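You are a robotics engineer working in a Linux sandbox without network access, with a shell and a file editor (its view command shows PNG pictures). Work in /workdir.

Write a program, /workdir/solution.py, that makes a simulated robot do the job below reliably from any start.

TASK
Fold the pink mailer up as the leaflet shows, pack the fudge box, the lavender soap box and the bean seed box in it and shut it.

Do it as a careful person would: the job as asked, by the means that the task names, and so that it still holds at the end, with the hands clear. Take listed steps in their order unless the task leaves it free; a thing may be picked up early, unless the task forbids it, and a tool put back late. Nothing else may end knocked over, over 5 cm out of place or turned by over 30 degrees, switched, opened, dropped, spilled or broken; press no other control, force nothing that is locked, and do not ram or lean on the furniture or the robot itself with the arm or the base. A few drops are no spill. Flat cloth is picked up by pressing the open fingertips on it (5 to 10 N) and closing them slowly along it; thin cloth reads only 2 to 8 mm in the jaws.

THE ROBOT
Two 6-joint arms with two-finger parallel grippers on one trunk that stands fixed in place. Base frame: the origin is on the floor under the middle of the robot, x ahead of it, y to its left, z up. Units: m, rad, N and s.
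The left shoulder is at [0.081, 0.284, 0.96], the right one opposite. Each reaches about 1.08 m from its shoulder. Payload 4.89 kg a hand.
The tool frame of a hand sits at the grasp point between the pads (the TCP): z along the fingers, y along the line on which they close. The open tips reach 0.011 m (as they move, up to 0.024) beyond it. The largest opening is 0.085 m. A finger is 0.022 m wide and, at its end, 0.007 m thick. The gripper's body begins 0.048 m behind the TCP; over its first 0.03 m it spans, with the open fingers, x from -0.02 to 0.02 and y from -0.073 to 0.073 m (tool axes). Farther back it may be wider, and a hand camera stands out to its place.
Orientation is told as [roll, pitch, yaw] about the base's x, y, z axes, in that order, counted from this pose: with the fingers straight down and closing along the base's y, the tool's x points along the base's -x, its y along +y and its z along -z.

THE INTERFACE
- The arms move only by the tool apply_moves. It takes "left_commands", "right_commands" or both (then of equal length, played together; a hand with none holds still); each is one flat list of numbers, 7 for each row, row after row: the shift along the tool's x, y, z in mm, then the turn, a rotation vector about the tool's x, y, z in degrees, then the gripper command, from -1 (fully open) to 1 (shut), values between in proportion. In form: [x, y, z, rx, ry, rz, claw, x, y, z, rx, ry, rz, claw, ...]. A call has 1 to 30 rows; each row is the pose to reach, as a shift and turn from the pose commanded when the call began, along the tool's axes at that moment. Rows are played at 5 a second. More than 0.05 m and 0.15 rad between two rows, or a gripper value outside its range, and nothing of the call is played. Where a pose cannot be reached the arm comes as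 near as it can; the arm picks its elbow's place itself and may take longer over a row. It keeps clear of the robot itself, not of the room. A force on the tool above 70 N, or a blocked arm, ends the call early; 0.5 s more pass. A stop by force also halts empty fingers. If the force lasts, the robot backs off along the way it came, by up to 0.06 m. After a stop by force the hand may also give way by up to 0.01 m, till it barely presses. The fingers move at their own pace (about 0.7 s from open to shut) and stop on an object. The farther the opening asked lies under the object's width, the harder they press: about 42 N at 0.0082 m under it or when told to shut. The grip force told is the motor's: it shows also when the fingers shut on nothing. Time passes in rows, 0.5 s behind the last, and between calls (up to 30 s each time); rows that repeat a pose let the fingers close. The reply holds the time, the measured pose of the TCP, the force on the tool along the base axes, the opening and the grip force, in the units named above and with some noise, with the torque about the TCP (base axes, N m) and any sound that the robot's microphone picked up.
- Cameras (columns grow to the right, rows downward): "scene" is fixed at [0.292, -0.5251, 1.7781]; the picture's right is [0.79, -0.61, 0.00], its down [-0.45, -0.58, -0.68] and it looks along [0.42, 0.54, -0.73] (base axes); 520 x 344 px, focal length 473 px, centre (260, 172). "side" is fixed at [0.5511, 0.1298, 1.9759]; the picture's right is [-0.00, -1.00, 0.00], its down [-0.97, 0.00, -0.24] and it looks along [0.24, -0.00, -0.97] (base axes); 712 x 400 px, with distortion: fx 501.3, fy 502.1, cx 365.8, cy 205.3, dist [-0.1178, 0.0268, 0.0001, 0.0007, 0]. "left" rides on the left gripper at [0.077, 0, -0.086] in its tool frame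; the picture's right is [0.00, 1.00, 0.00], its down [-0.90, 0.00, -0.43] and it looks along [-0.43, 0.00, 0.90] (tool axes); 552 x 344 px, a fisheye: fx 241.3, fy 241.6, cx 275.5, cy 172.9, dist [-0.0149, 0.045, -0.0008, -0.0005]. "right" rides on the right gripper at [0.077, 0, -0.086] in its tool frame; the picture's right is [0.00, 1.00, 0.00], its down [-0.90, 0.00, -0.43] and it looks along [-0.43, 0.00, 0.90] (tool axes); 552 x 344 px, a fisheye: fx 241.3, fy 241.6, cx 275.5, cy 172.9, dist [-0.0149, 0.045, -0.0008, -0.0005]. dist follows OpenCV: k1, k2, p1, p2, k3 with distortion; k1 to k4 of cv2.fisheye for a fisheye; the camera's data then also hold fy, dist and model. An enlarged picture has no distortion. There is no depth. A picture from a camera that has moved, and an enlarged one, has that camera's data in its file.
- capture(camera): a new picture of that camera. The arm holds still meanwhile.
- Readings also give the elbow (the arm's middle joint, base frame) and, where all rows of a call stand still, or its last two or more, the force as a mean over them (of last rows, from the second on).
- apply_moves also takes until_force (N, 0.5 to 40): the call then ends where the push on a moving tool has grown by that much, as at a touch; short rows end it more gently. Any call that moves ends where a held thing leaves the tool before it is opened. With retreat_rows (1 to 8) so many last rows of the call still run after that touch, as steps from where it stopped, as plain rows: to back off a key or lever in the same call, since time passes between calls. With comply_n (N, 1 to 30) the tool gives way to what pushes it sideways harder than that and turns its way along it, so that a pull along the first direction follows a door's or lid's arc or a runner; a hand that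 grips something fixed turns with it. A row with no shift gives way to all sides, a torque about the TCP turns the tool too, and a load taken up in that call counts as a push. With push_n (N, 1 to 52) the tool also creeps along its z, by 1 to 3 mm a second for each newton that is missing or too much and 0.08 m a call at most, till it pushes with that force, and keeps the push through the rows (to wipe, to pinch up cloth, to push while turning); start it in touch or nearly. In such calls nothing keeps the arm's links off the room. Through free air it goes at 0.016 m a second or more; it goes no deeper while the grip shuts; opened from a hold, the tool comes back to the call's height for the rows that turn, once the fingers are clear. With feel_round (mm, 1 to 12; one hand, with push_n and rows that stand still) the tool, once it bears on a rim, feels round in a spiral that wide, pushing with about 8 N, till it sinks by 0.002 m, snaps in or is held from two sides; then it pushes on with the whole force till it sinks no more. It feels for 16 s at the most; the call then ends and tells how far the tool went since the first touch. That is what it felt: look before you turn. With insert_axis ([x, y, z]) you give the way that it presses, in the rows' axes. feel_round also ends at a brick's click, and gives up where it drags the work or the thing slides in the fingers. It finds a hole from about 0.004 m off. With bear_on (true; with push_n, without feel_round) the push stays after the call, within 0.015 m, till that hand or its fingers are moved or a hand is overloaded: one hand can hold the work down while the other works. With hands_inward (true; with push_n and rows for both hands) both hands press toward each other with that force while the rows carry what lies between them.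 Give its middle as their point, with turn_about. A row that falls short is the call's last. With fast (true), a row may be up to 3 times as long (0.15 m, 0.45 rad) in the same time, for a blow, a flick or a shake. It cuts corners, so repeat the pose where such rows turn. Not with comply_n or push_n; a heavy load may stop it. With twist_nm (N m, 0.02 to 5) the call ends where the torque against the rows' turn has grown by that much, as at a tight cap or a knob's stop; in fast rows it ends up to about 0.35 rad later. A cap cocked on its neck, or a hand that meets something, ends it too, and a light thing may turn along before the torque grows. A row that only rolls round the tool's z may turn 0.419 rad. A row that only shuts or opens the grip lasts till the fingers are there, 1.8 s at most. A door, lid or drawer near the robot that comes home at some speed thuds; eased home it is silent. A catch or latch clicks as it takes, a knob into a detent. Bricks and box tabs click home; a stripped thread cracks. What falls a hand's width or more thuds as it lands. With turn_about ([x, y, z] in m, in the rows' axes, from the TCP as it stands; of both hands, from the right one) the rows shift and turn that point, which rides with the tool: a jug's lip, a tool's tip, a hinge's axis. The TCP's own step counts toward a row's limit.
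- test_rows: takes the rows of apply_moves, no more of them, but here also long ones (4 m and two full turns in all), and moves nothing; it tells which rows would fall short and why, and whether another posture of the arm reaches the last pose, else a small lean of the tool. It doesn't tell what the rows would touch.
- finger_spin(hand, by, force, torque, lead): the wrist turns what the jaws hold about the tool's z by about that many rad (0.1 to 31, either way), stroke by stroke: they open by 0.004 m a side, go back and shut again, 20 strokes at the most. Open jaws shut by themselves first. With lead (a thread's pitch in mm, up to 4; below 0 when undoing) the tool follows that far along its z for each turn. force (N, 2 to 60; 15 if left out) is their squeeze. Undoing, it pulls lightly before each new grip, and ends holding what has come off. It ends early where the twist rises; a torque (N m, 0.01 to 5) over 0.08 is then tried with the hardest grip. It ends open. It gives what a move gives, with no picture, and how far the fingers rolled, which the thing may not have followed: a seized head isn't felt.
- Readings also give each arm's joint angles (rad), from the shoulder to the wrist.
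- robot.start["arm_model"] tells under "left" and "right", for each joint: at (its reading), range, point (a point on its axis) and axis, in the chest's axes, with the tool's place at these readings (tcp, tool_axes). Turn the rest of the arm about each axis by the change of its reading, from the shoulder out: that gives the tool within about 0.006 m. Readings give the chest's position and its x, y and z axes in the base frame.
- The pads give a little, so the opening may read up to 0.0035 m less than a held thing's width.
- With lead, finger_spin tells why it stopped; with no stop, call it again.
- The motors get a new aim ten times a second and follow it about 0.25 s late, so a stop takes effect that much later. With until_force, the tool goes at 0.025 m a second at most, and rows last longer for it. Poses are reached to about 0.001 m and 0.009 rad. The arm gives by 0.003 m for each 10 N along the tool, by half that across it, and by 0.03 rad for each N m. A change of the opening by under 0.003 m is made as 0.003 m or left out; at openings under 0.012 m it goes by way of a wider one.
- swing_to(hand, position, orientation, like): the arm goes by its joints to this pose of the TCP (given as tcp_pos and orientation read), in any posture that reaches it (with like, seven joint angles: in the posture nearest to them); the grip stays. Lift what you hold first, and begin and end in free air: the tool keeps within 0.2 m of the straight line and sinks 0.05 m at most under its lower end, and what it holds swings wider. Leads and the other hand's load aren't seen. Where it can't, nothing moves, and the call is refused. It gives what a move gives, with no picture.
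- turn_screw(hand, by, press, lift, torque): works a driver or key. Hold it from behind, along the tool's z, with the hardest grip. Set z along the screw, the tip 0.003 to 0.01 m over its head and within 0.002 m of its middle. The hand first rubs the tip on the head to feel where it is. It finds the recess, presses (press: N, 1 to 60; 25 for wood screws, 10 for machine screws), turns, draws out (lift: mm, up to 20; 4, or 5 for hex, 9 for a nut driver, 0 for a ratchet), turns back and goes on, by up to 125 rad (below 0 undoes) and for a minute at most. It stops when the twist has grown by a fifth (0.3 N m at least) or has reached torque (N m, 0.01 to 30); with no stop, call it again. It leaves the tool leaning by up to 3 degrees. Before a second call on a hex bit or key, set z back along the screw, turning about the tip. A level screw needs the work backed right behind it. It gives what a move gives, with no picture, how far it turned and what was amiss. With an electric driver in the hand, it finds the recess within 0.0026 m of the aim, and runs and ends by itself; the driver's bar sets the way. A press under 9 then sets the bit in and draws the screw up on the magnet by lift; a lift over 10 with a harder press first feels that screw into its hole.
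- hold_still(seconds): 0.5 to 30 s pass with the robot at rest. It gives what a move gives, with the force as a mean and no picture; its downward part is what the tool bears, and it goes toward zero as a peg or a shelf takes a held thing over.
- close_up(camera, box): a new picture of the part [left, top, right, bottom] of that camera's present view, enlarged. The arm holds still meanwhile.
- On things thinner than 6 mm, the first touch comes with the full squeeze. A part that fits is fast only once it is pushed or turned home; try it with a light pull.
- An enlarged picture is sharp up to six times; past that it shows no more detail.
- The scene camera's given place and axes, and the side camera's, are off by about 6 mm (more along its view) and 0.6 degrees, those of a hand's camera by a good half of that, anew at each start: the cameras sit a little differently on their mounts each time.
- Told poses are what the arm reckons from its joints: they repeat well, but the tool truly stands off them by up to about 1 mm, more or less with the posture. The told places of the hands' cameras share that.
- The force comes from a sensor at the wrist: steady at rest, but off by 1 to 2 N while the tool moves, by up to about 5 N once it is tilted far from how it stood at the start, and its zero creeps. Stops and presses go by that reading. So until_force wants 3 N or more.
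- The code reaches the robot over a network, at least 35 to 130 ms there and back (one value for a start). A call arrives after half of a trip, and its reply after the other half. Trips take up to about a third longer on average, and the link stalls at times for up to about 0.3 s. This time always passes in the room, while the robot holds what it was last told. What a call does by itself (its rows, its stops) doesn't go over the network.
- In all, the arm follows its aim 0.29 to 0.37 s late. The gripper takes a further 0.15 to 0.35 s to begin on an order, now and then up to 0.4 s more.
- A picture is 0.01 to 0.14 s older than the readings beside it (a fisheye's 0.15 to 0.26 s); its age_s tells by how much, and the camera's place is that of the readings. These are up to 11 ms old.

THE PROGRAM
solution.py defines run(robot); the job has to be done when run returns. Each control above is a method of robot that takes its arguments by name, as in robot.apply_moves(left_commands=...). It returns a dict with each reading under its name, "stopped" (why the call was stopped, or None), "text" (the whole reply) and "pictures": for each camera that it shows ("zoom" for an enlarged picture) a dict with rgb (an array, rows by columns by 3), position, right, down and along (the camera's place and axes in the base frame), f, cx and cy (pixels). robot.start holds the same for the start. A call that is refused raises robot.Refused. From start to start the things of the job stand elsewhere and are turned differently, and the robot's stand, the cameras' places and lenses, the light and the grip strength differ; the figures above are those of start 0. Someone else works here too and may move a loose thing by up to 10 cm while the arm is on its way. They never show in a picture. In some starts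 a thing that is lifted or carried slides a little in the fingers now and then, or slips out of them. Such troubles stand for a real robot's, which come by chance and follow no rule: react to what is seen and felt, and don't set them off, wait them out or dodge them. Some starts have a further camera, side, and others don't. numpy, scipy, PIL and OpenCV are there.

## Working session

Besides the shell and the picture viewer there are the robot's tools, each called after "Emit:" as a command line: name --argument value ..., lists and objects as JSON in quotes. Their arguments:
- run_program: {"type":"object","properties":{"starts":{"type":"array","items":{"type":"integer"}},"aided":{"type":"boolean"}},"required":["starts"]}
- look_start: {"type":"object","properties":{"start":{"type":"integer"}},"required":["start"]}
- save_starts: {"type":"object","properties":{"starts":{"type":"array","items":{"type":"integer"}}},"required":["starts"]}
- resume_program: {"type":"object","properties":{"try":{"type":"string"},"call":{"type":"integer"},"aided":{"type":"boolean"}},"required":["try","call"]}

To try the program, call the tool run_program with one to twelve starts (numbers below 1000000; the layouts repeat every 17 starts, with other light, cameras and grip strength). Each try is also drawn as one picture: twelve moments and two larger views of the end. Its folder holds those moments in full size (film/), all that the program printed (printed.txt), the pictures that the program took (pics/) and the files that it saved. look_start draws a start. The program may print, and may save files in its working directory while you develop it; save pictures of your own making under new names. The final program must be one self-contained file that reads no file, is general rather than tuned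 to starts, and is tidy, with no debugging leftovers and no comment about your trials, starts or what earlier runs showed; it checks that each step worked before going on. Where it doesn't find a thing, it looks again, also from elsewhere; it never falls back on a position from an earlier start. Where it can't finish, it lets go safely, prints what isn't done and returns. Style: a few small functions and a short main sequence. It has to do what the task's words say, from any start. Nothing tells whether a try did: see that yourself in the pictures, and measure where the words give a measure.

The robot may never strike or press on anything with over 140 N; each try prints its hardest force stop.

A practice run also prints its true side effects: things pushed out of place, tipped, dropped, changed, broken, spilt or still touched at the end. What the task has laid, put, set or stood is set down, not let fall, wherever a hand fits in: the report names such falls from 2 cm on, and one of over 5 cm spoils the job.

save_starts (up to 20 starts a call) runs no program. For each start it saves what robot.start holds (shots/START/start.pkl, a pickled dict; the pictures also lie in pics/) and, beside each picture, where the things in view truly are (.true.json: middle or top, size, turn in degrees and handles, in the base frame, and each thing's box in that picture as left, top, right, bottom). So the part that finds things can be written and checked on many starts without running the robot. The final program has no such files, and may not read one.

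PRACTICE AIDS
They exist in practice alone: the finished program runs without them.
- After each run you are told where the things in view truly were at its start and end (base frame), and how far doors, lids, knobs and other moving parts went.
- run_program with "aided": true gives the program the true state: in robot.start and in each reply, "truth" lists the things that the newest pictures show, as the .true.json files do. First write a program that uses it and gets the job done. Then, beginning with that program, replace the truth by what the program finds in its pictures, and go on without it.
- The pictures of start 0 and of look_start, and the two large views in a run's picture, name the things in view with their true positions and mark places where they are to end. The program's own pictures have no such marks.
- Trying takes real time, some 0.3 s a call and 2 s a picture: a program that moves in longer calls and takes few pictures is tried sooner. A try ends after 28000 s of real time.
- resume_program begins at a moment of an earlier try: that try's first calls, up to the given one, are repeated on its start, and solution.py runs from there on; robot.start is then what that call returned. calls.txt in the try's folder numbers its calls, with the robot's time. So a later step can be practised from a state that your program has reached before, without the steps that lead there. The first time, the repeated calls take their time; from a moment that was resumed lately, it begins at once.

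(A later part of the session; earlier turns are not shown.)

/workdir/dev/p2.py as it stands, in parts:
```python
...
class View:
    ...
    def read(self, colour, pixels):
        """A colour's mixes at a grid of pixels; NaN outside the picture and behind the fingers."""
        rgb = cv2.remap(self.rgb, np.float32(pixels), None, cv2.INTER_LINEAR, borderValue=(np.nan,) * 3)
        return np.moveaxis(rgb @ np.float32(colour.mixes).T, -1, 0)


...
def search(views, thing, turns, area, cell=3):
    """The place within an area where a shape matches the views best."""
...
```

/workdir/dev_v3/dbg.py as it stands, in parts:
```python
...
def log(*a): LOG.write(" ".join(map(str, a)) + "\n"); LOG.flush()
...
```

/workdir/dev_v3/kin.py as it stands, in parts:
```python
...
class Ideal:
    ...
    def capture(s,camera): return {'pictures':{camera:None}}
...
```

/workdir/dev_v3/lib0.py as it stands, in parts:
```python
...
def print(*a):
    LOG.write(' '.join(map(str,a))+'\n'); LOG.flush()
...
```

```bash
cd /workdir; dev/lg 048_start105 "roll_side|raise_side|fold_ear_pair" 230 | sed -E 's/ (BW|FW|TF|L)=-?[0-9]+//g' | head -50
```

```text
== runs/048_start105
#154 hold_down:684<fold_ear_pair t=303 | r [28. 4.9 12.3] F[-0.6 -0.5 0.2] op70.7 | box[-1.6 -0. -0.7] RBE=-11 LBE=-11 LFE=-7 RFE=-7
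#155 hold_down:685<fold_ear_pair t=305 | r [27.2 5. 4.1] F[1.5 -6. 26.1] op73.7 | box[-1.6 -0. 0.3] RBE=-11 LBE=-11 LFE=-7 RFE=-7
#156 fold_ear_pair:767<fold_ears t=309 | l [-125. 87.7 11.7] F[-0.3 -1.5 1.6] | r [27. 5.2 4.1] F[1.6 -5.9 26.9] op74.0 | box[-1.6 -0. 0.3] RBE=-11 LBE=-11 LFE=-7 RFE=-7
#157 fold:707<fold_ear_pair t=313 | l [-66.4 26.9 17.6] F[-0.4 -1.9 1.7] | r [27. 5.4 4.1] F[1.3 -5.6 26.6] op74.0 | box[-1.6 1. 0.3] RBE=-11 LBE=145 LFE=-7 RFE=-7
#158 fold:708<fold_ear_pair t=317 | r [27.1 5.4 4.2] F[1.7 -5.3 26.5] op74.0 | box[-1.6 1. 0.3] RBE=-11 LBE=145 LFE=-7 RFE=-7
#159 fold:709<fold_ear_pair t=319 | l [-122.3 22.1 17.6] F[0.1 -1.9 1.8] | r [27.1 5.4 4.2] F[1.6 -5.2 26.8] op74.0 | box[-1.6 1. 0.3] RBE=-11 LBE=83 LFE=-7 RFE=-7
#160 fold_ear_pair:770<fold_ears t=320 | l [-169.4 -0.3 80.3] F[0.1 -1.6 1.2] | r [27.1 5.4 4.1] F[1.8 -4.9 26.] op74.0 | box[-1.6 1. 0.3] RBE=-11 LBE=83 LFE=-7 RFE=-7
#161 fold_ear_pair:767<fold_ears t=322 | l [-124.1 -87.8 12.] F[-0.4 -2. 2.1] | r [27.1 5.5 4.2] F[1.2 -5.2 26.7] op74.0 | box[-1.6 1. 0.3] RBE=-11 LBE=83 LFE=-7 RFE=-7
#162 fold:707<fold_ear_pair t=327 | l [-65.8 -26.2 16.9] F[-1.1 -1.3 1.7] | r [27.2 5.7 4.2] F[1.3 -3.2 26.2] op73.7 | box[-1.6 1. 0.3] RBE=-11 LBE=83 LFE=153 RFE=-7
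#163 fold:708<fold_ear_pair t=330 | r [27.2 5.7 4.2] F[1.5 -3.4 25.8] op73.7 | box[-1.6 1. 0.3] RBE=-11 LBE=83 LFE=153 RFE=-7
#164 fold:709<fold_ear_pair t=332 | l [-122. -21.4 17.1] F[0.3 -1.4 1.9] | r [27.2 5.7 4.2] F[1.9 -3.2 26.1] op73.7 | box[-1.6 1. 0.3] RBE=-11 LBE=83 RFE=-7
#165 fold_ear_pair:770<fold_ears t=334 | l [-169.3 0.4 80.] F[-0.2 -1.4 1.6] | r [27.2 5.8 4.2] F[1.6 -3. 25.7] op73.7 | box[-1.6 1. 0.3] RBE=-11 LBE=83 RFE=-7
#168 stand_by:680<fold_ear_pair t=338 | l [-229.9 -29.9 170.3] F[0. -0.9 0.1] | r [229.6 -30.4 169.8] F[-0.5 0.6 0.] | box[-1.6 1. 0.3] RBE=-11 LBE=83 LFE=87 RFE=-7
#169 hold_down:684<fold_ear_pair t=341 | l [-27.8 5.1 12.2] F[0.4 -1.4 1.] op70.5 | box[-1.6 1. 0.3] RBE=-11 LBE=83 LFE=87 RFE=-7
#170 hold_down:685<fold_ear_pair t=343 | l [-27.5 5.1 3.9] F[-0.5 -4.4 26.9] op74.5 | box[-1.6 1. 0.3] RBE=-11 LBE=83 LFE=86 RFE=-7
#171 fold_ear_pair:767<fold_ears t=346 | l [-27.5 5.2 3.9] F[-0.1 -4.4 26.6] op74.5 | r [124.2 86.5 11.5] F[-1. -1. 1.1] | box[-1.6 1. 0.3] RBE=-11 LBE=83 LFE=86 RFE=-7
#172 fold:707<fold_ear_pair t=351 | l [-27.5 5.3 3.9] F[-1. -3.9 26.8] op74.5 | r [66.1 26.7 17.2] F[-1.5 -2.7 1.] | box[-1.6 1. 0.3] RBE=143 LBE=83 LFE=86 RFE=-7
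#173 fold:708<fold_ear_pair t=355 | l [-27.5 5.3 3.9] F[-0.6 -3.9 26.7] op74.5 | box[-1.6 1. 0.3] RBE=142 LBE=83 LFE=86 RFE=-7
#174 fold:709<fold_ear_pair t=356 | l [-27.5 5.3 3.9] F[-0.7 -3.7 27.4] op74.5 | r [122. 21.6 16.8] F[-1.4 -1.8 0.4] | box[-1.6 1. 0.3] RBE=82 LBE=83 LFE=86 RFE=-7
#175 fold_ear_pair:770<fold_ears t=358 | l [-27.4 5.4 3.9] F[-1.2 -4.6 28.] op74.8 | r [170.3 -1.1 79.5] F[-1.2 -1.4 0.7] | box[-1.6 1. 0.3] RBE=82 LBE=83 LFE=86 RFE=-7
#176 fold_ear_pair:767<fold_ears t=360 | l [-27.4 5.4 3.9] F[-0.3 -3.9 27.9] op74.8 | r [124. -88.6 11.4] F[-0.9 -1.8 0.2] | box[-1.6 1. 0.3] RBE=82 LBE=83 LFE=86 RFE=-7
#177 fold:707<fold_ear_pair t=364 | l [-27.4 5.5 3.9] F[-0.6 -3.8 27.2] op74.8 | r [66.1 -26.5 16.6] F[0.5 -0.3 0.4] | box[-1.6 1. 0.3] RBE=82 LBE=83 LFE=86 RFE=152
#178 fold:708<fold_ear_pair t=368 | l [-27.4 5.5 3.9] F[-0.6 -3.6 27.7] op74.8 | box[-1.6 1. 0.3] RBE=82 LBE=83 LFE=86 RFE=152
#179 fold:709<fold_ear_pair t=370 | l [-27.4 5.5 3.9] F[-1. -3.4 27.5] op74.8 | r [121.9 -21.8 16.4] F[-1.6 -1.3 0.4] | box[-1.6 1. 0.3] RBE=82 LBE=83 LFE=86 RFE=87
#180 fold_ear_pair:770<fold_ears t=371 | l [-27.4 5.5 3.8] F[-1. -3.5 27.6] op74.5 | r [170.1 -0.6 79.5] F[-1.1 -1.8 0.1] | box[-1.6 1. 0.3] RBE=82 LBE=83 LFE=86 RFE=87
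#183 stand_by:680<fold_ear_pair t=376 | l [-229.6 -30.5 170.7] F[0.1 -1.1 0.5] | r [229.8 -31. 171.] F[0.1 -0.3 -0.7] | box[-1.6 1. 0.3] RBE=82 LBE=83 LFE=86 RFE=87
#202 raise_side:807<fold_tray t=414 | l [-99.2 -7.9 1.9] F[0. -6.7 24.6] op74.0 | r [201.6 -43.2 -28.5] F[-1.9 -0.7 0.4] | box[-1.5 0.2 0.1] RBE=82 LBE=83 LFE=86 RFE=87
#203 fold:707<raise_side t=418 | l [-99.1 -6.9 1.8] F[-0.5 -4.6 24.8] op74.0 | r [124.1 -44.1 105.4] F[-1.5 -2.2 -1.3] | box[-1.5 3.2 1.1] RBE=82 LBE=83 ROW=76 RWT=6 RIW=5 LFE=86 RFE=87
#204 fold:708<raise_side t=420 | l [-99.1 -6.9 1.8] F[-0.5 -4.3 25.1] op74.0 | box[-1.5 3.2 1.1] RBE=82 LBE=83 ROW=76 RWT=6 RIW=5 LFE=86 RFE=87
#205 fold:709<raise_side t=422 | l [-99.1 -6.9 1.7] F[-0.6 -4.1 24.6] op74.0 | r [240.5 -91.8 60.7] F[-2.5 -0.1 -0.3] | box[-1.5 3.2 1.1] RBE=82 LBE=83 ROW=76 LFE=86 RFE=87
#206 raise_side:810<fold_tray t=426 | l [-99.1 -6.8 1.7] F[-0.5 -4.5 25.1] op74.0 | r [206.1 -1.4 37.9] F[0.2 -1.7 0.3] | box[-1.5 3.2 1.1] RBE=82 LBE=83 ROW=37 LFE=86 RFE=87
#207 raise_side:811<fold_tray t=430 | l [-99.1 -6.8 1.7] F[-0.6 -4. 25.] op74.0 | r [114. -0.9 113.3] F[1. -0.2 -0.1] | box[-1.5 3.2 1.1] RBE=82 LBE=83 ROW=85 RWT=5 RIW=4 LFE=86
#208 roll_side:825<fold_tray t=434 | l [-99.1 -6.7 1.7] F[-0.5 -4.1 25.2] op74.0 | r [86.1 -0.7 75.3] F[-0.4 0.2 1.9] op60.5 | box[-1.5 3.2 1.1] LBE=83 ROW=88 RWT=70 RIW=12 LFE=86
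#209 roll_side:826<fold_tray t=436 | l [-99.1 -6.7 1.7] F[-0.5 -3.8 24.7] op74.0 | r [78.1 -0.6 39.9] F[0.3 0. 2.6] op42.9 | box[-1.5 3.2 1.1] LBE=83 ROW=90 RWT=87 RIW=39 LFE=86
#210 roll_side:829<fold_tray t=439 | l [-99.1 -6.7 1.7] F[-0.7 -3.6 24.6] op74.0 | r [85. -1.4 9.5] F[-0.7 -0.2 1.4] op32.4 | box[-1.5 3.2 1.1] LBE=83 ROW=90 RWT=90 RIW=69 LFE=86
#211 roll_side:830<fold_tray t=441 | l [-99. -6.7 1.7] F[-0.5 -3.9 24.8] op74.0 | r [94.5 -1.5 11.] F[-4. 0.5 -3.5] op9.2 | box[-1.5 3.2 0.1] LBE=83 ROW=90 RWT=70 RIW=110 LFE=86
#212 roll_side:833<fold_tray t=443 | l [-99.1 -6.6 1.8] F[-0.3 -2.8 24.2] op74.0 | r [94.7 -1.4 9.6] F[-1.8 -5.4 11.] op9.2 | box[-1.5 3.2 0.1] LBE=83 ROW=90 RWT=73 RIW=107 LFE=86
#213 roll_side:833<fold_tray t=444 | l [-99.1 -6.6 1.8] F[-0.3 -2.9 24.1] op74.0 | r [94.5 -0.6 5.8] F[-1.6 -2.6 14.4] op9.2 heard: click, click | box[-1.5 3.2 0.1] LBE=83 ROW=90 RWT=80 RIW=100 LFE=86
#214 roll_side:835<fold_tray t=445 | l [-99.1 -6.6 1.7] F[-0.1 -3.4 24.7] op74.0 | r [94.5 -0.5 5.4] F[-3.1 -0.4 2.8] op9.2 | box[-1.5 3.2 0.1] LBE=83 ROW=90 RWT=80 RIW=100 LFE=86
#218 raise_side:807<fold_tray t=453 | l [-200.9 -34.7 -34.6] F[0.1 -2. 0.2] | r [94.6 0.3 5.4] F[-0.1 -1.2 4.8] op9.2 | box[-1.5 4.2 0.1] LBE=83 ROW=90 RWT=80 RIW=100 LFE=86
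#219 fold:707<raise_side t=458 | l [-124.7 -35.3 104.4] F[-0.9 -1.8 0.1] | box[-1.5 6.2 0.1] LIW=4 LWT=5 LBE=83 LOW=80 ROW=90 RWT=80 RIW=100
#220 fold:708<raise_side t=459 | r [94.5 0.9 5.1] F[0.5 0.4 4.4] op9.7 | box[-1.5 5.2 0.1] LIW=4 LWT=5 LBE=83 LOW=80 ROW=90 RWT=80 RIW=100
#221 fold:709<raise_side t=462 | l [-240.1 -89.7 59.8] F[0.5 -1.6 0.1] | r [94.4 0.9 5.1] F[0.7 0.8 3.9] op9.7 | box[-1.5 5.2 0.1] LBE=83 LOW=80 ROW=90 RWT=80 RIW=100
#222 raise_side:810<fold_tray t=466 | l [-206. 0. 36.3] F[-1.1 -1.4 2.] | r [94.3 0.6 5.1] F[-0.8 1.7 4.] op9.7 | box[-1.5 5.2 0.1] LBE=83 LOW=38 ROW=90 RWT=80 RIW=100
#223 raise_side:811<fold_tray t=470 | l [-113.9 -0.1 112.7] F[-1.2 -0.7 1.4] | r [94. 0.4 5.2] F[0.4 0.6 4.4] op9.2 | box[-1.5 4.2 0.1] LIW=4 LWT=5 LBE=83 LOW=86 ROW=90 RWT=80 RIW=100
#224 roll_side:825<fold_tray t=474 | l [-86.2 -0.5 74.8] F[0.2 -1.4 2.7] op60.5 | r [94.1 0.3 5.1] F[0.7 0.2 4.5] op9.2 | box[-1.5 4.2 0.1] LIW=11 LWT=71 LOW=88 ROW=90 RWT=80 RIW=100
#225 roll_side:826<fold_tray t=476 | l [-78.7 -0.2 40.1] F[-0.4 -0.7 2.1] op42.9 STOP row 9 (left hand): LEFT | box[-1.5 4.2 0.1] LIW=25 LWT=99 LOW=90 ROW=90 RWT=80 RIW=100
#226 roll_side:826<fold_tray t=477 | l [-78.4 -0.2 40.3] F[-3.2 -1.1 1.9] op42.9 | r [94.4 0.3 5.1] F[1. -0.5 2.6] op9.2 | box[-1.5 4.2 0.1] LIW=25 LWT=99 LOW=90 ROW=90 RWT=80 RIW=100
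#227 roll_side:829<fold_tray t=480 | l [-84.7 0.3 9.9] F[-1.1 -0.6 3.6] op30.8 | box[-1.5 4.2 0.1] LIW=58 LWT=99 LOW=90 ROW=90 RWT=80 RIW=100
```

```bash
cd /workdir; cat > dev/rs <<'E'
#!/usr/bin/env python3
"""rs <run numbers>: how the side walls rolled"""
import re,glob,sys
for r in sys.argv[1:]:
  for f in sorted(glob.glob(f'/workdir/runs/{r}*/log.txt')):
    L=[l for l in open(f).read().split('\n') if l.startswith('#') and ' t=' in l]
    out=f.split('/')[3]
    for S,h in (('R','r'),('L','l')):
        idx=[i for i,l in enumerate(L) if 'roll_side' in l.split()[1].split('<')[0] and f'| {h} [' in l and re.search(S+r'OW=(8|9)',l) and (S=='R' or 'RIW' in l)]
        if S=='L': idx=[i for i in idx if re.search(r'LOW=(8|9)',L[i])]
        if not idx: continue
        i=idx[0]; g=lambda l,k:(re.findall(r'\b'+k+r'=(-?\d+)',l) or ['0'])[0]
        rows=[l for l in L[i:i+5] if 'STOP' not in l][:4]
        box=re.search(r'box\[(.*?)\]',L[i]).group(1).split()
        out+=f" | {S} du={float(box[0]):+.1f} dv={float(box[1]):+.1f} BW={g(L[i-1],'BW')},{g(rows[1],'BW')} FW={g(L[i-1],'FW')},{g(rows[1],'FW')} WT="+','.join(g(l,S+'WT') for l in rows)+' IW='+','.join(g(l,S+'IW') for l in rows)
    print(out)
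E
chmod +x dev/rs; dev/rs 043 044 045 048
```

```text
043_start34
044_start34
045_start36 | R du=-0.1 dv=+2.8 BW=84,84 FW=87,87 WT=70,90,92,71 IW=12,36,67,109 | L du=-1.1 dv=+3.8 BW=88,88 FW=88,88 WT=70,100,99,71 IW=11,23,58,109
045_start42 | R du=+1.0 dv=+3.5 BW=83,83 FW=86,85 WT=71,84,89,71 IW=11,42,69,109 | L du=-0.0 dv=+2.5 BW=88,88 FW=88,88 WT=70,100,99,71 IW=11,24,59,109
045_start43 | R du=-0.0 dv=+2.8 BW=84,84 FW=85,85 WT=69,88,91,70 IW=11,36,67,110 | L du=-1.0 dv=+3.8 BW=88,88 FW=88,88 WT=71,99,99,71 IW=11,26,59,109
045_start47 | R du=+0.9 dv=+5.7 BW=84,84 FW=85,85 WT=70,88,91,70 IW=11,37,69,110 | L du=-0.1 dv=+8.7 BW=88,88 FW=88,88 WT=71,100,99,74 IW=11,23,58,106
045_start59 | R du=+0.2 dv=+2.2 BW=84,84 FW=85,85 WT=69,88,91,70 IW=11,36,66,110 | L du=-0.8 dv=+3.2 BW=88,88 FW=88,88 WT=70,100,99,71 IW=11,23,58,109
045_start63 | R du=-0.5 dv=+3.5 BW=84,84 FW=85,85 WT=71,89,91,71 IW=11,36,66,109 | L du=-0.5 dv=+3.5 BW=88,88 FW=88,88 WT=72,100,99,72 IW=11,24,59,108
045_start66 | R du=+0.3 dv=+3.6 BW=83,83 FW=85,85 WT=69,86,90,71 IW=11,39,68,109 | L du=-0.7 dv=+5.6 BW=88,88 FW=88,88 WT=70,99,99,72 IW=11,24,59,108
045_start71 | R du=-0.4 dv=+2.3 BW=84,84 FW=86,86 WT=72,90,92,71 IW=11,39,67,109 | L du=-0.4 dv=+3.3 BW=88,88 FW=88,88 WT=69,100,99,70 IW=12,23,58,110
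045_start77 | R du=-0.2 dv=+2.7 BW=84,84 FW=85,85 WT=69,85,90,71 IW=12,40,69,109 | L du=-0.2 dv=+3.7 BW=88,88 FW=88,88 WT=70,100,99,71 IW=11,24,60,109
045_start80 | R du=+0.8 dv=+2.5 BW=83,83 FW=85,85 WT=66,72,80,70 IW=13,55,79,110 | L du=+0.8 dv=+3.5 BW=88,88 FW=88,88 WT=72,100,99,71 IW=11,25,59,109
045_start88 | R du=+0.1 dv=+4.0 BW=83,83 FW=85,85 WT=70,85,90,71 IW=11,40,68,109 | L du=+0.1 dv=+6.0 BW=88,88 FW=88,88 WT=71,100,99,71 IW=11,25,60,109
045_start92 | R du=+0.4 dv=+2.7 BW=85,85 FW=86,86 WT=71,92,94,71 IW=11,31,64,109 | L du=+0.4 dv=+4.7 BW=88,88 FW=88,88 WT=69,100,99,72 IW=11,23,58,108
048_start105 | R du=-1.5 dv=+3.2 BW=84,84 FW=85,85 WT=70,87,90,70 IW=12,39,69,110 | L du=-1.5 dv=+4.2 BW=88,88 FW=88,88 WT=71,99,99,70 IW=11,25,58,110
048_start110 | R du=+0.6 dv=+1.9 BW=82,82 FW=85,85 WT=63,69,70,68 IW=16,58,88,112
048_start111 | R du=-0.4 dv=+5.8 BW=82,82 FW=85,85 WT=63,68,71,69 IW=17,60,88,111
```

```bash
cd /workdir; python3 - <<'E'
import re,glob
for f in sorted(glob.glob('runs/04[58]*/log.txt')):
    L=[l for l in open(f).read().split('\n') if l.startswith('#') and ' t=' in l]
    g=lambda l,k:(re.findall(r'\b'+k+r'=(-?\d+)',l) or ['-'])[0]
    seq=[];last=None
    for l in L:
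        if 'roll_side' in l: break
        v=g(l,'BW')
        if v!=last and v!='-': seq.append(v)
        last=v
    print(f.split('/')[1],' '.join(seq))
E
dev/lg 048_start111 "raise_back_wall|straighten" 220
```

```text
045_start36 -11 -2 8 129 70 143 145 86 85 79 77 84 93 86 84
045_start42 8 129 69 144 146 86 85 80 79 78 84 93 86 83
045_start43 8 129 69 144 146 86 85 80 78 84 93 86 84
045_start47 8 129 70 144 146 86 81 80 79 78 84 93 87 86 84
045_start59 8 129 69 143 145 85 79 78 84 93 86 84
045_start63 8 129 69 144 145 86 85 80 79 84 93 86 84
045_start66 -3 9 129 70 144 146 86 79 76 78 85 93 87 86 84 83
045_start71 8 128 69 143 144 85 84 78 79 84 93 86 84
045_start77 8 129 69 143 145 85 80 78 84 93 86 84
045_start80 8 128 69 144 145 85 80 79 77 84 93 86 83
045_start88 8 128 70 143 145 85 79 78 80 79 78 84 93 86 83
045_start92 8 129 69 144 145 86 85 79 78 84 93 86 85
048_start105 8 129 69 144 145 86 85 79 78 84 93 86 84
048_start110 8 129 70 143 145 85 78 79 78 84 93 86 82
048_start111 8 129 69 144 146 86 79 78 84 93 87 82
== runs/048_start111
#61 raise_back_wall:729<make_sure t=98 | l [-0.5 -94.5 21.7] F[0.9 -0.5 0.3] op85.3 | r [149.8 250.3 11.9] F[0.3 -0.7 0.6] | box[-1. 2.1 -0.1] 
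#62 raise_back_wall:730<make_sure t=100 | l [0.4 -93.9 -2.5] F[0.8 -0.4 0.9] op85.3 | box[-1. 1.1 -0.1] 
#63 raise_back_wall:731<make_sure t=101 | r [62. 250.3 11.7] F[-0.2 -0.7 0.3] | box[-1. 1.1 -0.1] 
#64 raise_back_wall:732<make_sure t=104 | l [0.1 -5.5 34.9] F[0.7 -1. 0.1] op85.3 | box[-1. 1.1 -0.1] 
#65 raise_back_wall:733<make_sure t=106 | l [0.3 -5.2 12.] F[-3.4 0.9 31.3] op85.6 | box[-1. 1.1 -0.1] BW=8 L=6
#66 fold:707<raise_back_wall t=112 | l [0.3 -5.3 12.] F[-3.2 0.9 30.9] op85.6 | r [61.8 -74. 150.] F[-0.3 0.4 0.9] | box[-1. 1.1 -0.1] BW=129 L=7 TF=2
#67 fold:708<raise_back_wall t=116 | l [0.4 -5.4 12.] F[-2.5 0.9 31.] op85.6 | box[-1. 1.1 -0.1] BW=129 L=7 TF=2
#68 fold:709<raise_back_wall t=120 | l [0.5 -5.4 12.] F[-1.7 0.4 31.7] op85.6 | r [61.4 171.2 158.4] F[0.1 -0.7 0.9] | box[-1. 1.1 -0.1] BW=69
#69 raise_back_wall:735<make_sure t=124 | l [0.5 -5.5 12.] F[-0.7 1.3 30.4] op85.6 | r [15.1 98.5 40.9] F[0.3 -0.3 0.9] | box[-1. 1.1 0.9] BW=69
#70 fold:707<raise_back_wall t=128 | l [0.6 -5.6 12.1] F[-1.6 0.7 30.6] op85.6 | r [15.2 14.3 36.] F[0.9 5.7 17.6] | box[-1. 1.1 0.9] RBE=-19 BW=144 L=-9 LBE=-19
#71 fold:708<raise_back_wall t=141 | l [0.6 -6.2 12.2] F[-1.8 -0.3 30.8] op85.6 | r [15.1 13.4 34.7] F[1.4 3.7 14.8] | box[-1. 1.1 -0.1] RBE=-26 BW=146 L=-12 LBE=-26
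#72 fold:709<raise_back_wall t=142 | l [0.6 -6.1 12.1] F[-1.1 -0.4 31.] op85.6 | r [15.1 78.5 53.8] F[0.4 -0.2 1.1] | box[-1. 1.1 0.9] RBE=-12 BW=86 LBE=-12
#73 raise_back_wall:737<make_sure t=144 | l [0.4 -53.9 129.5] F[0.4 -0.5 -0.4] op85.3 | r [180.8 104.5 59.8] F[0.1 0.1 0.7] | box[-1. 1.1 -0.1] RBE=-12 BW=86 LBE=-12
#75 stand_by:680<raise_back_wall t=150 | l [-229.5 -30.1 170.1] F[0.8 0.3 0.3] | r [230.1 -29.8 170.] F[-0.1 0.3 -0.2] | box[-1. 1.1 -0.1] RBE=-12 BW=86 LBE=-12
#127 hold_down:684<straighten_walls t=277 | l [-28.2 4.3 12.2] F[0.6 0.3 0.6] op70.8 | box[-0.1 3.8 0.4] FW=78 RBE=80 BW=78 LBE=83
#128 hold_down:685<straighten_walls t=279 | l [-27.3 4.4 4.4] F[-2. -5.9 29.5] op73.7 | box[-0.1 3.8 0.4] LFE=86 FW=78 RBE=80 BW=78 LBE=83
#129 straighten_walls:780<fold_ears t=283 | l [-27.4 4.6 4.4] F[-1.3 -5.2 29.] op73.7 | r [59.5 91. 204.6] F[0. 0. 0.6] | box[-0.1 3.8 0.4] LFE=86 FW=78 RBE=80 BW=84 LBE=83
#130 straighten_walls:781<fold_ears t=285 | l [-27.4 4.6 4.4] F[-1.6 -4.6 28.5] op73.7 | r [59.8 37.3 204.4] F[-0.3 1.4 0.7] | box[-0.1 3.8 0.4] LFE=86 FW=78 RBE=80 BW=93 L=9 LBE=83
#131 straighten_walls:782<fold_ears t=289 | l [-27.5 4.8 4.4] F[-1.4 -4.8 29.] op73.7 | r [80.8 -89. 47.7] F[-0.3 -0.4 0.4] | box[-0.1 3.8 0.4] LFE=86 FW=78 RBE=80 BW=87 LBE=83
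#132 straighten_walls:783<fold_ears t=291 | l [-27.4 4.9 4.4] F[-1.3 -4.3 29.1] op73.7 | r [80.6 -60.6 47.5] F[0.6 -3.2 -0.2] | box[-0.1 3.8 0.4] LFE=86 FW=92 RBE=80 BW=87 LBE=83
#133 straighten_walls:784<fold_ears t=293 | l [-27.4 4.9 4.4] F[-1.9 -4.1 28.8] op73.7 | r [150.9 -94.3 79.6] F[-0.1 0.2 -0.1] | box[-0.1 3.8 0.4] LFE=86 FW=85 RBE=80 BW=87 LBE=83
#136 stand_by:680<straighten_walls t=298 | l [-230. -30.7 169.9] F[1.3 -0.3 -0.1] | r [229.8 -30.8 170.1] F[-0.5 0.3 -0.5] | box[-0.1 3.8 0.4] LFE=86 FW=85 RBE=80 BW=87 LBE=83
```

```bash
cd /workdir; for r in 048_start111 045_start92; do grep "^#" runs/$r/log.txt | grep -v " pic " | awk '/straighten_walls:784|straighten_walls:7[0-9][0-9].*150\./{p=1} p{print; n++} n>17{exit}' | sed -E 's/\[ +/[/g; s/  +/ /g; s/ \]/]/g' | cut -c1-230; echo; done
```

```text
#133 straighten_walls:784<fold_ears t=293 | l [-27.4 4.9 4.4] F[-1.9 -4.1 28.8] op73.7 | r [150.9 -94.3 79.6] F[-0.1 0.2 -0.1] | box[-0.1 3.8 0.4] LFE=86 FW=85 RBE=80 RFE=88 BW=87 LBE=83
#134 rise:200<stand_by t=294 | l [-27.5 5.4 75.9] F[0.4 -0.1 0.2] op69.3 | r [150.4 -93.4 114.8] F[0. 0.4 -0.1] STOP row 3 (left hand): LEFT | box[-0.1 3.8 0.4] LFE=86 FW=85 RBE=80 RFE=88 BW=87 LBE=83
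#135 rise:200<stand_by t=296 | l [-28.3 5.2 114.9] F[0.6 0.4 -0.1] op69.3 | r [149.3 -96. 115.7] F[0.3 0.2 0.1] | box[-0.1 3.8 0.4] LFE=86 FW=85 RBE=80 RFE=88 BW=87 LBE=83
#136 stand_by:680<straighten_walls t=298 | l [-230. -30.7 169.9] F[1.3 -0.3 -0.1] | r [229.8 -30.8 170.1] F[-0.5 0.3 -0.5] | box[-0.1 3.8 0.4] LFE=86 FW=85 RBE=80 RFE=88 BW=87 LBE=83
#137 rise:200<find_mailer t=299 | l [-230.1 -30.2 199.3] F[0.9 0.4 -0.2] | r [230.1 -30.9 200.2] F[-0.5 1.1 -0.2] | box[-0.1 3.8 0.4] LFE=86 FW=85 RBE=80 RFE=88 BW=87 LBE=83
#138 look:384<look_from t=300 | l [-98.5 66.4 267.9] F[0.4 0.1 0.6] | r [98.5 63.5 268.5] F[-0.3 0. 0.1] | box[-0.1 3.8 0.4] LFE=86 FW=85 RBE=80 RFE=88 BW=87 LBE=83
#139 look:385<look_from t=302 | box[-0.1 3.8 0.4] LFE=86 FW=85 RBE=80 RFE=88 BW=87 LBE=83
#142 stand_by:680<measure t=304 | l [-230.8 -30.7 169.6] F[1.1 0.7 0.7] | r [230. -30.7 169.7] F[-0.3 0.7 0.] | box[-0.4 1.8 0.3] LFE=86 FW=85 RBE=80 RFE=88 BW=87 LBE=83
#143 hold_down:684<fold_tray t=306 | l [-100. -8.9 11.5] F[1.1 0.6 0.7] op69.9 | box[-0.4 1.8 0.3] LFE=86 FW=85 RBE=80 RFE=88 BW=87 LBE=83
#144 hold_down:685<fold_tray t=308 | l [-99.4 -8.9 2.4] F[-0.8 -7.2 29.3] op73.7 | box[-0.4 1.8 0.3] LFE=86 FW=85 RBE=80 RFE=88 BW=87 LBE=83
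#145 raise_side:807<fold_tray t=311 | l [-99.5 -8.7 2.4] F[-0.4 -7.2 29.1] op73.7 | r [200.6 -40.8 -30.1] F[-1.6 -1. -0.7] | box[-0.4 2.8 0.3] LFE=86 FW=85 RBE=80 RFE=88 BW=87 LBE=83
#146 fold:707<raise_side t=315 | l [-99.7 -7.3 2.1] F[0.3 -2.6 27.2] op73.1 | r [123.4 -41.5 105.3] F[-0.5 -2.6 -1.9] | box[-0.4 5.8 1.3] LFE=86 FW=85 RIW=4 RWT=5 RBE=80 ROW=77 RFE=88 BW=82 LBE=83
#147 fold:708<raise_side t=317 | l [-99.7 -7.3 2.1] F[0. -3. 27.1] op73.1 | box[-0.4 5.8 1.3] LFE=86 FW=85 RIW=4 RWT=5 RBE=80 ROW=77 RFE=88 BW=82 LBE=83
#148 fold:709<raise_side t=320 | l [-99.8 -7.3 2.1] F[-0.1 -2.6 26.9] op73.1 | r [239.8 -90.8 60.9] F[-1.6 -0.8 -0.7] | box[-0.4 5.8 1.3] LFE=86 FW=85 RBE=80 ROW=77 RFE=88 BW=82 LBE=83
#149 raise_side:810<fold_tray t=323 | l [-99.6 -7.2 2.1] F[1.2 -2.5 26.8] op73.1 | r [205.8 -0.7 38.1] F[0.1 0.3 0.7] | box[-0.4 5.8 1.3] LFE=86 FW=85 RBE=80 ROW=37 RFE=88 BW=82 LBE=83
#150 raise_side:811<fold_tray t=328 | l [-99.5 -7.1 2.1] F[-0.4 -3.2 26.4] op73.1 | r [113.2 -1.1 113.2] F[0.2 0.6 0.] | box[-0.4 5.8 1.3] LFE=86 FW=85 RIW=4 RWT=5 RBE=80 ROW=85 RFE=89 BW=82 LBE=83
#151 roll_side:825<fold_tray t=331 | l [-99.5 -7.1 2.1] F[-0.3 -3.1 26.1] op73.1 | r [85.1 -0.5 75.7] F[-1.3 1.2 2.2] op60.9 | box[-0.4 5.8 1.3] LFE=86 FW=85 RIW=17 RWT=63 RBE=90 ROW=90 RFE=90 BW=82 LBE=83
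#152 roll_side:826<fold_tray t=334 | l [-99.8 -6.9 3.] F[0.6 -0.8 4.9] op69.6 | r [78.1 -0.2 40.5] F[0. 1. 0.3] op41.5 STOP row 9 (right hand): LEFT | box[-0.4 5.8 1.3] LFE=86 FW=85 RIW=60 RWT=68 RBE=90 ROW=90 RFE=90 BW=82 LBE=83

#163 straighten_walls:767<fold_ears t=347 | l [-27.2 5. 3.7] F[-1.5 -4.6 27.4] op73.1 | r [150. -95.7 80.3] F[-1.6 -1.4 1.1] | box[0.4 2.4 0.4] LFE=86 FW=86 RBE=84 RFE=87 BW=86 LBE=84
#164 rise:198<stand_by t=348 | l [-28. 4.5 75.2] F[-0.5 -0.5 0.4] op69.6 | r [149.9 -94.7 114.9] F[-1.3 -1.7 0.5] STOP row 3 (left hand): LEFT | box[0.4 2.4 0.4] LFE=86 FW=86 RBE=84 RFE=87 BW=86 LBE=84
#165 rise:198<stand_by t=349 | l [-28.2 4.5 115.3] F[0. -0.9 1.2] op69.6 | r [149.9 -95. 115.] F[-1.3 -1.6 0.4] | box[0.4 2.4 0.4] LFE=86 FW=86 RBE=84 RFE=87 BW=86 LBE=84
#166 stand_by:665<straighten_walls t=352 | l [-229.7 -30.6 170.] F[-0.2 -0.4 0.4] | r [230.4 -30.7 170.3] F[-0.4 -0.7 0.2] | box[0.4 2.4 0.4] LFE=86 FW=86 RBE=84 RFE=87 BW=86 LBE=84
#167 rise:198<find_mailer t=353 | l [-229.8 -30.6 200.4] F[-0.2 0.1 0.2] | r [230.3 -31.1 200.4] F[-0.5 -0.2 -0.1] | box[0.4 2.4 0.4] LFE=86 FW=86 RBE=84 RFE=87 BW=86 LBE=84
#168 look:373<look_from t=355 | l [-97.7 66.6 267.9] F[-0.6 -0.1 0.6] | r [100.1 63.5 268.5] F[-0.1 -0.2 0.] | box[0.4 2.4 0.4] LFE=86 FW=86 RBE=84 RFE=87 BW=86 LBE=84
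#169 look:374<look_from t=356 | box[0.4 2.4 0.4] LFE=86 FW=86 RBE=84 RFE=87 BW=86 LBE=84
#172 stand_by:665<measure t=359 | l [-229.8 -30.3 170.2] F[0.6 0.6 0.5] | r [230.8 -31.1 170.1] F[-0.3 -0.1 0.1] | box[0.4 0.7 0.4] LFE=86 FW=86 RBE=84 RFE=87 BW=86 LBE=84
#173 hold_down:669<fold_tray t=361 | l [-99.9 -7.9 12.4] F[0.4 -0.2 1.] op70.5 | box[0.4 0.7 0.4] LFE=86 FW=86 RBE=84 RFE=87 BW=86 LBE=84
#174 hold_down:670<fold_tray t=363 | l [-99.6 -8.2 1.5] F[-0.5 -7. 27.6] op72.8 | box[0.4 0.7 0.4] LFE=86 FW=86 RBE=84 RFE=87 BW=86 LBE=84
#175 raise_side:790<fold_tray t=366 | l [-99.9 -8.1 1.5] F[-0.2 -6.5 27.7] op73.1 | r [201. -42.1 -30.2] F[-0.4 -0.3 1.2] | box[0.4 0.7 0.4] LFE=86 FW=86 RBE=84 RFE=87 BW=86 LBE=84
#176 fold:691<raise_side t=372 | l [-99.7 -6.8 1.6] F[-0.4 -4.4 27.1] op72.8 | r [124.6 -41.5 105.8] F[0.7 -1.3 1.2] | box[0.4 2.7 0.4] LFE=86 FW=86 RIW=4 RBE=84 RWT=5 ROW=81 RFE=88 BW=85 LBE=84
#177 fold:692<raise_side t=373 | l [-99.7 -6.8 1.6] F[-0.4 -4.3 27.1] op72.8 | box[0.4 2.7 0.4] LFE=86 FW=86 RIW=4 RBE=84 RWT=5 ROW=81 RFE=88 BW=85 LBE=84
#178 fold:693<raise_side t=376 | l [-99.7 -6.8 1.6] F[-0.5 -4.4 26.8] op72.8 | r [239.8 -90.3 60.5] F[-0.5 0.3 0.5] | box[0.4 2.7 0.4] LFE=86 FW=86 RBE=84 ROW=81 RFE=88 BW=85 LBE=84
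#179 raise_side:793<fold_tray t=380 | l [-99.7 -6.7 1.6] F[0.5 -4.4 27.] op73.1 | r [206. -0.4 37.4] F[-1.2 -1.7 1.4] | box[0.4 2.7 0.4] LFE=86 FW=86 RBE=84 ROW=40 RFE=88 BW=85 LBE=84
#180 raise_side:794<fold_tray t=383 | l [-99.8 -6.7 1.5] F[0.2 -4.2 27.3] op72.8 | r [113.2 -0.9 114.7] F[0.3 -0.6 -0.3] | box[0.4 2.7 0.4] LFE=86 FW=86 RIW=4 RBE=84 RWT=5 ROW=86 RFE=89 BW=85 LBE=84
#181 roll_side:808<fold_tray t=387 | l [-99.7 -6.6 1.5] F[-0.3 -4.2 27.] op72.8 | r [85.7 -0.8 75.9] F[-0.6 -0.3 1.8] op60.0 | box[0.4 2.7 0.4] LFE=86 FW=86 RIW=11 RBE=89 RWT=71 ROW=88 RFE=89 BW=85 LBE=84
#182 roll_side:809<fold_tray t=389 | l [-99.7 -6.6 1.5] F[-0.5 -4.1 27.1] op72.8 | r [78.6 -0.3 42.6] F[3.3 -0.2 5.6] op42.9 | box[0.4 2.7 0.4] LFE=86 FW=86 RIW=31 RBE=90 RWT=92 ROW=90 RFE=90 BW=85 LBE=84
```

```bash
cd /workdir; sed -n 128,147p runs/047_start105/calls.txt | tr '\n' ';'; echo; dev/lg 048_start105 "^#1(3[0-9]|4[0-9]) " 200
```

```text
128 242.4 s hold_still;129 244.1 s apply_moves;130 246.7 s apply_moves;131 248.1 s apply_moves;132 252.6 s apply_moves;133 253.7 s apply_moves;134 256.3 s apply_moves;135 257.4 s hold_still;136 257.4 s capture;137 257.5 s capture;138 259.3 s apply_moves;139 262.0 s apply_moves;140 264.8 s apply_moves;141 266.3 s apply_moves;142 273.0 s apply_moves;143 274.9 s apply_moves;144 277.4 s apply_moves;145 278.9 s apply_moves;146 280.4 s apply_moves;147 282.5 s apply_moves;
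== runs/048_start105
#130 raise_back_wall:737<make_sure t=245 | l [-0.1 -54.4 129.6] F[0.5 -1.4 -0.4] op85.3 | r [180.1 104.7 60.] F[0. -0.9 0.2] | box[-1. -0.9 -0.3] RBE=-11 BW=85 LBE=-11
#131 rise:200<stand_by t=246 | r [180. 105.3 114.5] F[0.4 -0.8 -0.2] | box[-1. -0.9 -0.3] RBE=-11 BW=85 LBE=-11
#132 stand_by:680<raise_back_wall t=251 | l [-229.6 -29.8 170.2] F[0.2 -0.8 0.1] | r [230.1 -30.3 170.3] F[0. 0. -0.3] | box[-1. -0.9 -0.3] RBE=-11 BW=85 LBE=-11
#133 rise:200<find_mailer t=252 | l [-229.8 -30. 200.] F[0.2 -0.5 -0.2] | r [230.1 -30. 199.9] F[0. -0.1 -1.] | box[-1. -0.9 -0.3] RBE=-11 BW=85 LBE=-11
#134 look:384<look_from t=254 | l [-98.2 66.1 268.2] F[0. -0.4 0.7] | r [98.6 64.6 268.1] F[0.7 -0.7 -0.3] | box[-1. -0.9 -0.3] RBE=-11 BW=85 LBE=-11
#135 look:385<look_from t=255 | box[-1. -0.9 -0.3] RBE=-11 BW=85 LBE=-11
#138 stand_by:680<measure t=257 | l [-230. -30.4 170.1] F[1. -0.8 0.7] | r [230.1 -30.4 170.2] F[-0.3 0. -0.3] | box[-1. -0. -0.5] RBE=-11 BW=85 LBE=-11
#139 raise_front_wall:748<make_sure t=260 | r [30.3 -128.1 -21.9] F[-2.1 -0.9 0.5] | box[-1. -0. -0.5] RBE=-11 BW=85 LBE=-11
#140 hold_down:684<raise_front_wall t=262 | l [0.5 28. 11.9] F[0.6 -1. 0.6] op85.3 | box[-1. -0. -0.5] RBE=-11 BW=85 LBE=-11
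#141 hold_down:685<raise_front_wall t=264 | l [0.9 28.2 4.] F[-3.9 -8.1 29.4] op85.6 | box[-1. -0. -0.5] RBE=-11 BW=85 LBE=-11
#142 fold:707<raise_front_wall t=271 | l [1.2 28.6 4.] F[-2.4 -6.7 28.8] op85.6 | r [25. -33. 50.1] F[-2.6 -4.4 1.6] | box[-1. 1. -0.5] RBE=-11 BW=85 LBE=-11 FW=119
#143 fold:707<raise_front_wall t=272 | l [1.2 28.7 4.] F[-2.6 -5.3 28.3] op85.6 | r [25. -13.7 36.3] F[-2.8 -9.4 7.7] | box[-1. 1. -0.5] RBE=-11 BW=85 LBE=-11 LFE=-13 RFE=-13 FW=142
#144 fold:708<raise_front_wall t=285 | l [1.2 29.3 3.8] F[-1. -3.3 28.4] op86.1 | r [25.2 -12.4 35.3] F[-2.8 -6.9 7.] | box[-1. 1. 0.5] RBE=-11 BW=85 LBE=-11 LFE=-18 RFE=-18 FW=143
#145 fold:709<raise_front_wall t=289 | l [1.2 29.3 3.8] F[-0.4 -4. 28.9] op86.1 | r [150. -130.1 89.9] F[-2.3 -1.3 0.4] | box[-1. 1. 0.5] RBE=-11 BW=85 LBE=-11 LFE=-7 RFE=-7 FW=85
#146 rise:200<stand_by t=291 | l [0. 27.8 115.4] F[0.2 -1.1 0.3] op85.3 | r [150.1 -129.7 114.3] F[-2.1 -1.2 -0.1] | box[-1. 1. -0.5] RBE=-11 BW=85 LBE=-11 LFE=-7 RFE=-7 FW=85
#147 stand_by:680<raise_front_wall t=294 | l [-230. -30.4 170.3] F[0.4 -0.9 0.4] | r [230.7 -30.3 169.4] F[0.5 -0.3 -0.3] | box[-1. 1. -0.5] RBE=-11 BW=85 LBE=-11 LFE=-7 RFE=-7 FW=85
#148 rise:200<find_mailer t=295 | l [-230.1 -29.5 200.1] F[0.1 -0.3 0.1] | r [230.8 -30.3 200.4] F[0.3 -0.1 -0.8] | box[-1. 1. -0.5] RBE=-11 BW=85 LBE=-11 LFE=-7 RFE=-7 FW=85
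#149 look:384<look_from t=296 | l [-97.4 66.2 267.7] F[-0.2 -0.7 0.6] | r [99.5 64.2 267.7] F[0.8 0.1 -0.8] | box[-1. 1. -0.5] RBE=-11 BW=85 LBE=-11 LFE=-7 RFE=-7 FW=85
```

```bash
cd /workdir; cat > solution.py <<'E'
def run(robot):
    print(robot.start["text"][:1500])
    r = robot.capture(camera="scene")
    r = robot.capture(camera="left")
    r = robot.capture(camera="right")
    print([(t["name"], t.get("now"), t.get("centre"), t.get("yaw")) for t in r["truth"] if t["name"] in ("pink mailer", "pink mailer front wall", "pink mailer back wall")])
E
```

```text
(no output)
```

Emit:
resume_program --try "047_start105" --call 143 --aided true

```text
start 105: the program ran to its end; ended at 275 s after 3 calls; force stops 1, the hardest at 70 N; side effects: gift mailer is still touched; gift mailer front is still touched; picture: runs/049_start105/film.png
truly, at the start (base frame, m): pink mailer middle [0.796, 0.007, 0.741], turned 83.0 degrees; fudge box middle [0.794, 0.326, 0.749], turned -117.0 degrees; pink mailer inside top [0.792, 0.008, 0.743], turned 83.0 degrees; lavender soap box middle [0.971, -0.239, 0.749], turned -95.0 degrees; bean seed box middle [0.724, -0.289, 0.749], turned 96.0 degrees; pink mailer right lid wing middle [0.64, 0.136, 0.741], turned to 0.0 degrees (shut 90.0, open 0.0); pink mailer tuck flap middle [0.548, 0.036, 0.741], turned to -0.0 degrees (shut 90.0, open 0.0); pink mailer lid middle [0.628, 0.027, 0.741], turned to -0.0 degrees (shut 90.0, open 0.0); pink mailer right back ear middle [0.726, 0.135, 0.741], turned to 0.0 degrees (shut 90.0, open 0.0); pink mailer left inner wall middle [0.774, -0.191, 0.741], turned to 0.0 degrees (shut 90.0, open 0.0); pink mailer left wall top middle [0.778, -0.157, 0.741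], turned to 0.0 degrees (shut 90.0, open 0.0); pink mailer back wall middle [0.711, 0.017, 0.741], turned to -0.0 degrees (shut 90.0, open 0.0); pink mailer left back ear middle [0.699, -0.101, 0.741], turned to 0.0 degrees (shut 90.0, open 0.0); pink mailer left outer wall middle [0.782, -0.122, 0.741], turned to -0.0 degrees (shut 90.0, open 0.0); pink mailer left lid wing middle [0.615, -0.083, 0.741], turned to 0.0 degrees (shut 90.0, open 0.0); pink mailer right outer wall middle [0.811, 0.136, 0.741], turned to -0.0 degrees (shut 90.0, open 0.0)
truly, at the end (base frame, m): pink mailer middle [0.651, 0.014, 0.741], turned -89.0 degrees; fudge box middle [0.791, 0.383, 0.749], turned -117.0 degrees; pink mailer inside top [0.655, 0.014, 0.743], turned -89.0 degrees; lavender soap box middle [0.931, -0.339, 0.749], turned -95.0 degrees; bean seed box middle [0.69, -0.34, 0.749], turned 96.0 degrees; pink mailer back wall middle [0.708, 0.015, 0.773], turned to 84.3 degrees (shut 90.0, open 0.0); pink mailer front wall middle [0.62, 0.013, 0.762], turned to 138.8 degrees (shut 90.0, open 0.0); pink mailer right front ear middle [0.619, -0.105, 0.764], turned to -9.1 degrees (shut 90.0, open 0.0); pink mailer right outer wall middle [0.653, -0.116, 0.742], turned to 0.3 degrees (shut 90.0, open 0.0); pink mailer lid middle [0.717, 0.015, 0.856], turned to -0.3 degrees (shut 90.0, open 0.0); pink mailer right back ear middle [0.715, -0.103, 0.771], turned to -11.4 degrees (shut 90.0, open 0.0); pink mailer left back ear middle [0.71, 0.133, 0.771], turned to -11.4 degrees (shut 90.0, open 0.0); pink mailer left front ear middle [0.615, 0.132, 0.764], turned to -9.1 degrees (shut 90.0, open 0.0); pink mailer left outer wall middle [0.648, 0.144, 0.742], turned to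 0.6 degrees (shut 90.0, open 0.0); pink mailer right lid wing middle [0.718, -0.095, 0.857], turned to 0.5 degrees (shut 90.0, open 0.0); pink mailer right wall top middle [0.654, -0.151, 0.742], turned to -0.0 degrees (shut 90.0, open 0.0)
truly, parts that move: pink mailer right lid wing turns from 90 (shut) to 0 (open) degrees: 0 at the start, 0 to 0.5 on the way, 0.5 at the end; pink mailer tuck flap turns from 90 (shut) to 0 (open) degrees: -0 at the start, -0 to 2.3 on the way, 1.4 at the end; pink mailer lid turns from 90 (shut) to 0 (open) degrees: -0 at the start, -11.4 to 7.1 on the way, -0.3 at the end; pink mailer right back ear turns from 90 (shut) to 0 (open) degrees: 0 at the start, -25.1 to 0.2 on the way, -11.4 at the end; pink mailer left inner wall turns from 90 (shut) to 0 (open) degrees: 0 at the start, -0.2 to 0 on the way, -0 at the end; pink mailer left wall top turns from 90 (shut) to 0 (open) degrees: 0 at the start, -0.3 to 0.1 on the way, 0 at the end; pink mailer back wall turns from 90 (shut) to 0 (open) degrees: -0 at the start, -0.4 to 145.5 on the way, 84.3 at the end; pink mailer left back ear turns from 90 (shut) to 0 (open) degrees: 0 at the start, -25.1 to 0.1 on the way, -11.4 at the end
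time: 274.9
left_tcp_pos: [0.6735, 0.0134, 0.7561]
left_orientation: [0.002, -0.206, 0.012]
left_contact_force: [-2.7, -0.2, 3.9]
left_torque: [0.0, -0.08, 0.01]
left_opening: 0.0856
left_finger_force: 0.1
left_joint angles: [0.431, 0.812, 0.0, 1.546, 2.543, 1.66, 0.436]
left_elbow: [0.3371, 0.2849, 1.2521]
right_tcp_pos: [0.6214, -0.0262, 0.7937]
right_orientation: [0.576, -0.709, 0.016]
right_contact_force: [-3.0, 2.8, 5.2]
right_torque: [-0.06, -0.01, -0.32]
right_opening: 0.0
right_finger_force: 19.7
right_joint angles: [0.272, 0.813, 0.0, 2.051, 3.67, 1.173, 0.211]
right_elbow: [0.3551, -0.33, 1.252]
right joints allow a turn about the tool's z of: [2.793, -3.142]
chest position: [-0.0003, 0.0, 0.96]
chest axes: [[1.0, 0.0, 0.0003], [0.0, 1.0, 0.0], [-0.0003, 0.0, 1.0]]
stops so far: 1, the hardest at 70 N
stopped in row 5 (left hand): the force on the tool passed its limit at 70 N (the readings are from after the stop); the commanded pose is now the measured one
[('pink mailer', None, [0.651, 0.014, 0.741], -89.0), ('pink mailer back wall', 84.3, [0.708, 0.015, 0.773], None), ('pink mailer front wall', 138.8, [0.62, 0.013, 0.762], None)]
```

```bash
cd /workdir; grep -H "passed its limit" runs/0[234]*/log.txt | sed -E 's/\[ +/[/g; s/  +/ /g; s/ \]/]/g' | cut -c1-260; dev/lg 048_start111 "let_go" 250; ls runs/049_start105/pics
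```

```text
runs/048_start111/log.txt:#179 let_go:1093 t=379 | l [-99.6 -5.6 1.1] F[0. -2.7 10.6] op81.5 STOP row 3 (left hand): the force on the tool passed its limit at 70 N (the readings are from after the stop); the commanded pose is now the mea | box[-0.4 4.8 0.3] LF
== runs/048_start111
#178 let_go:1093 t=378 | l [-99.5 -6. 2.3] F[-0.8 -2.9 30.7] op73.7 | r [84.7 -0.2 4.2] F[-0.7 0.5 -0.1] op40.0 | box[-0.4 4.8 0.3] LFE=86 FW=85 RIW=98 RWT=56 ROW=88 BW=82 LBE=83
#179 let_go:1093 t=379 | l [-99.6 -5.6 1.1] F[0. -2.7 10.6] op81.5 STOP row 3 (left hand): the force on the tool passed its limit at 70 N (the readings are from after the stop); the commanded pose is now the mea | box[-0.4 4.8 0.3] LFE=86 FW=85 RIW=9
#180 rise:200<let_go t=381 | l [-99.2 -5.3 1.2] F[1.1 0.1 7.] op83.5 | r [85.2 -0.7 259.8] F[-0.2 0.2 -0.5] op39.7 | box[-0.4 5.8 0.3] LFE=86 FW=85 RIW=98 RWT=56 ROW=88 BW=82 LBE=83
#181 rise:200<let_go t=382 | l [-99.5 -5.9 69.4] F[0.6 0.3 0.6] op81.2 STOP row 3 (left hand): LEFT | box[-0.4 5.8 0.3] LFE=86 FW=85 RIW=98 RWT=56 ROW=88 BW=82 LBE=83
#182 rise:200<let_go t=385 | l [-99.7 -5.7 259.8] F[0.9 0.2 0.4] op81.2 | r [83.6 0.2 261.] F[0. 0.2 -0.6] op39.7 | box[-0.4 5.8 0.3] LFE=86 FW=85 RIW=69 RWT=41 RBE=80 ROW=52 BW=82 LBE=83
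176_scene.json
176_scene.png
177_left.json
177_left.png
178_right.json
178_right.png
```

```bash
cd /workdir; cat > solution.py <<'E'
def run(robot):
    print(robot.start["text"][:560])
    r = robot.close_up(camera="scene", box=[220, 100, 400, 220])
    r = robot.capture(camera="left")
    r = robot.capture(camera="right")
E
cat dev/mont; grep -c . runs/047_start105/calls.txt; ls runs/047_start105/ runs/047_start105/film
```

```text
#!/usr/bin/env python3
import sys,glob,cv2,numpy as np
# mont [run|-] cols [scale] [names...]
a=sys.argv[1:]
d=sorted(glob.glob('/workdir/runs/*'))[-1] if a[0]=='-' else sorted(glob.glob(f'/workdir/runs/{a[0]}*'))[-1]
cols=int(a[1]); sc=float(a[2]) if len(a)>2 else 1
fs=[f for f in sorted(glob.glob(d+'/pics/*.png')) if not f.split('/')[-1].startswith('000')]
if len(a)>3:
    if a[3]=='film': fs=sorted(glob.glob(d+'/film/*.png'))
    elif ':' in a[3]: i,j=[int(x) if x else None for x in a[3].split(':')]; fs=fs[i:j]
    else: fs=[f for n in a[3:] for f in fs if f.split('/')[-1].startswith(n)]
ims=[cv2.imread(f) for f in fs]
ims=[cv2.resize(i,None,fx=sc,fy=sc,interpolation=cv2.INTER_AREA if sc<1 else cv2.INTER_CUBIC) for i in ims]
H=max(i.shape[0] for i in ims); W=max(i.shape[1] for i in ims)
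out=np.zeros((H*((len(ims)+cols-1)//cols),W*min(cols,len(ims)),3),np.uint8)
for k,(i,f) in enumerate(zip(ims,fs)):
    i=i.copy(); cv2.putText(i,f.split('/')[-1][:-4],(4,16),0,0.5,(0,255,255),1)
    out[k//cols*H:k//cols*H+i.shape[0],k%cols*W:k%cols*W+i.shape[1]]=i
cv2.imwrite('/workdir/my/m.png',out); print(out.shape)
147
runs/047_start105/:
calls.txt
film
film.png
pics
printed.txt
solution.py

runs/047_start105/film:
00_0s.png
01_19s.png
02_43s.png
03_60s.png
04_79s.png
05_102s.png
06_118s.png
07_138s.png
08_167s.png
09_199s.png
10_242s.png
11_283s.png
```

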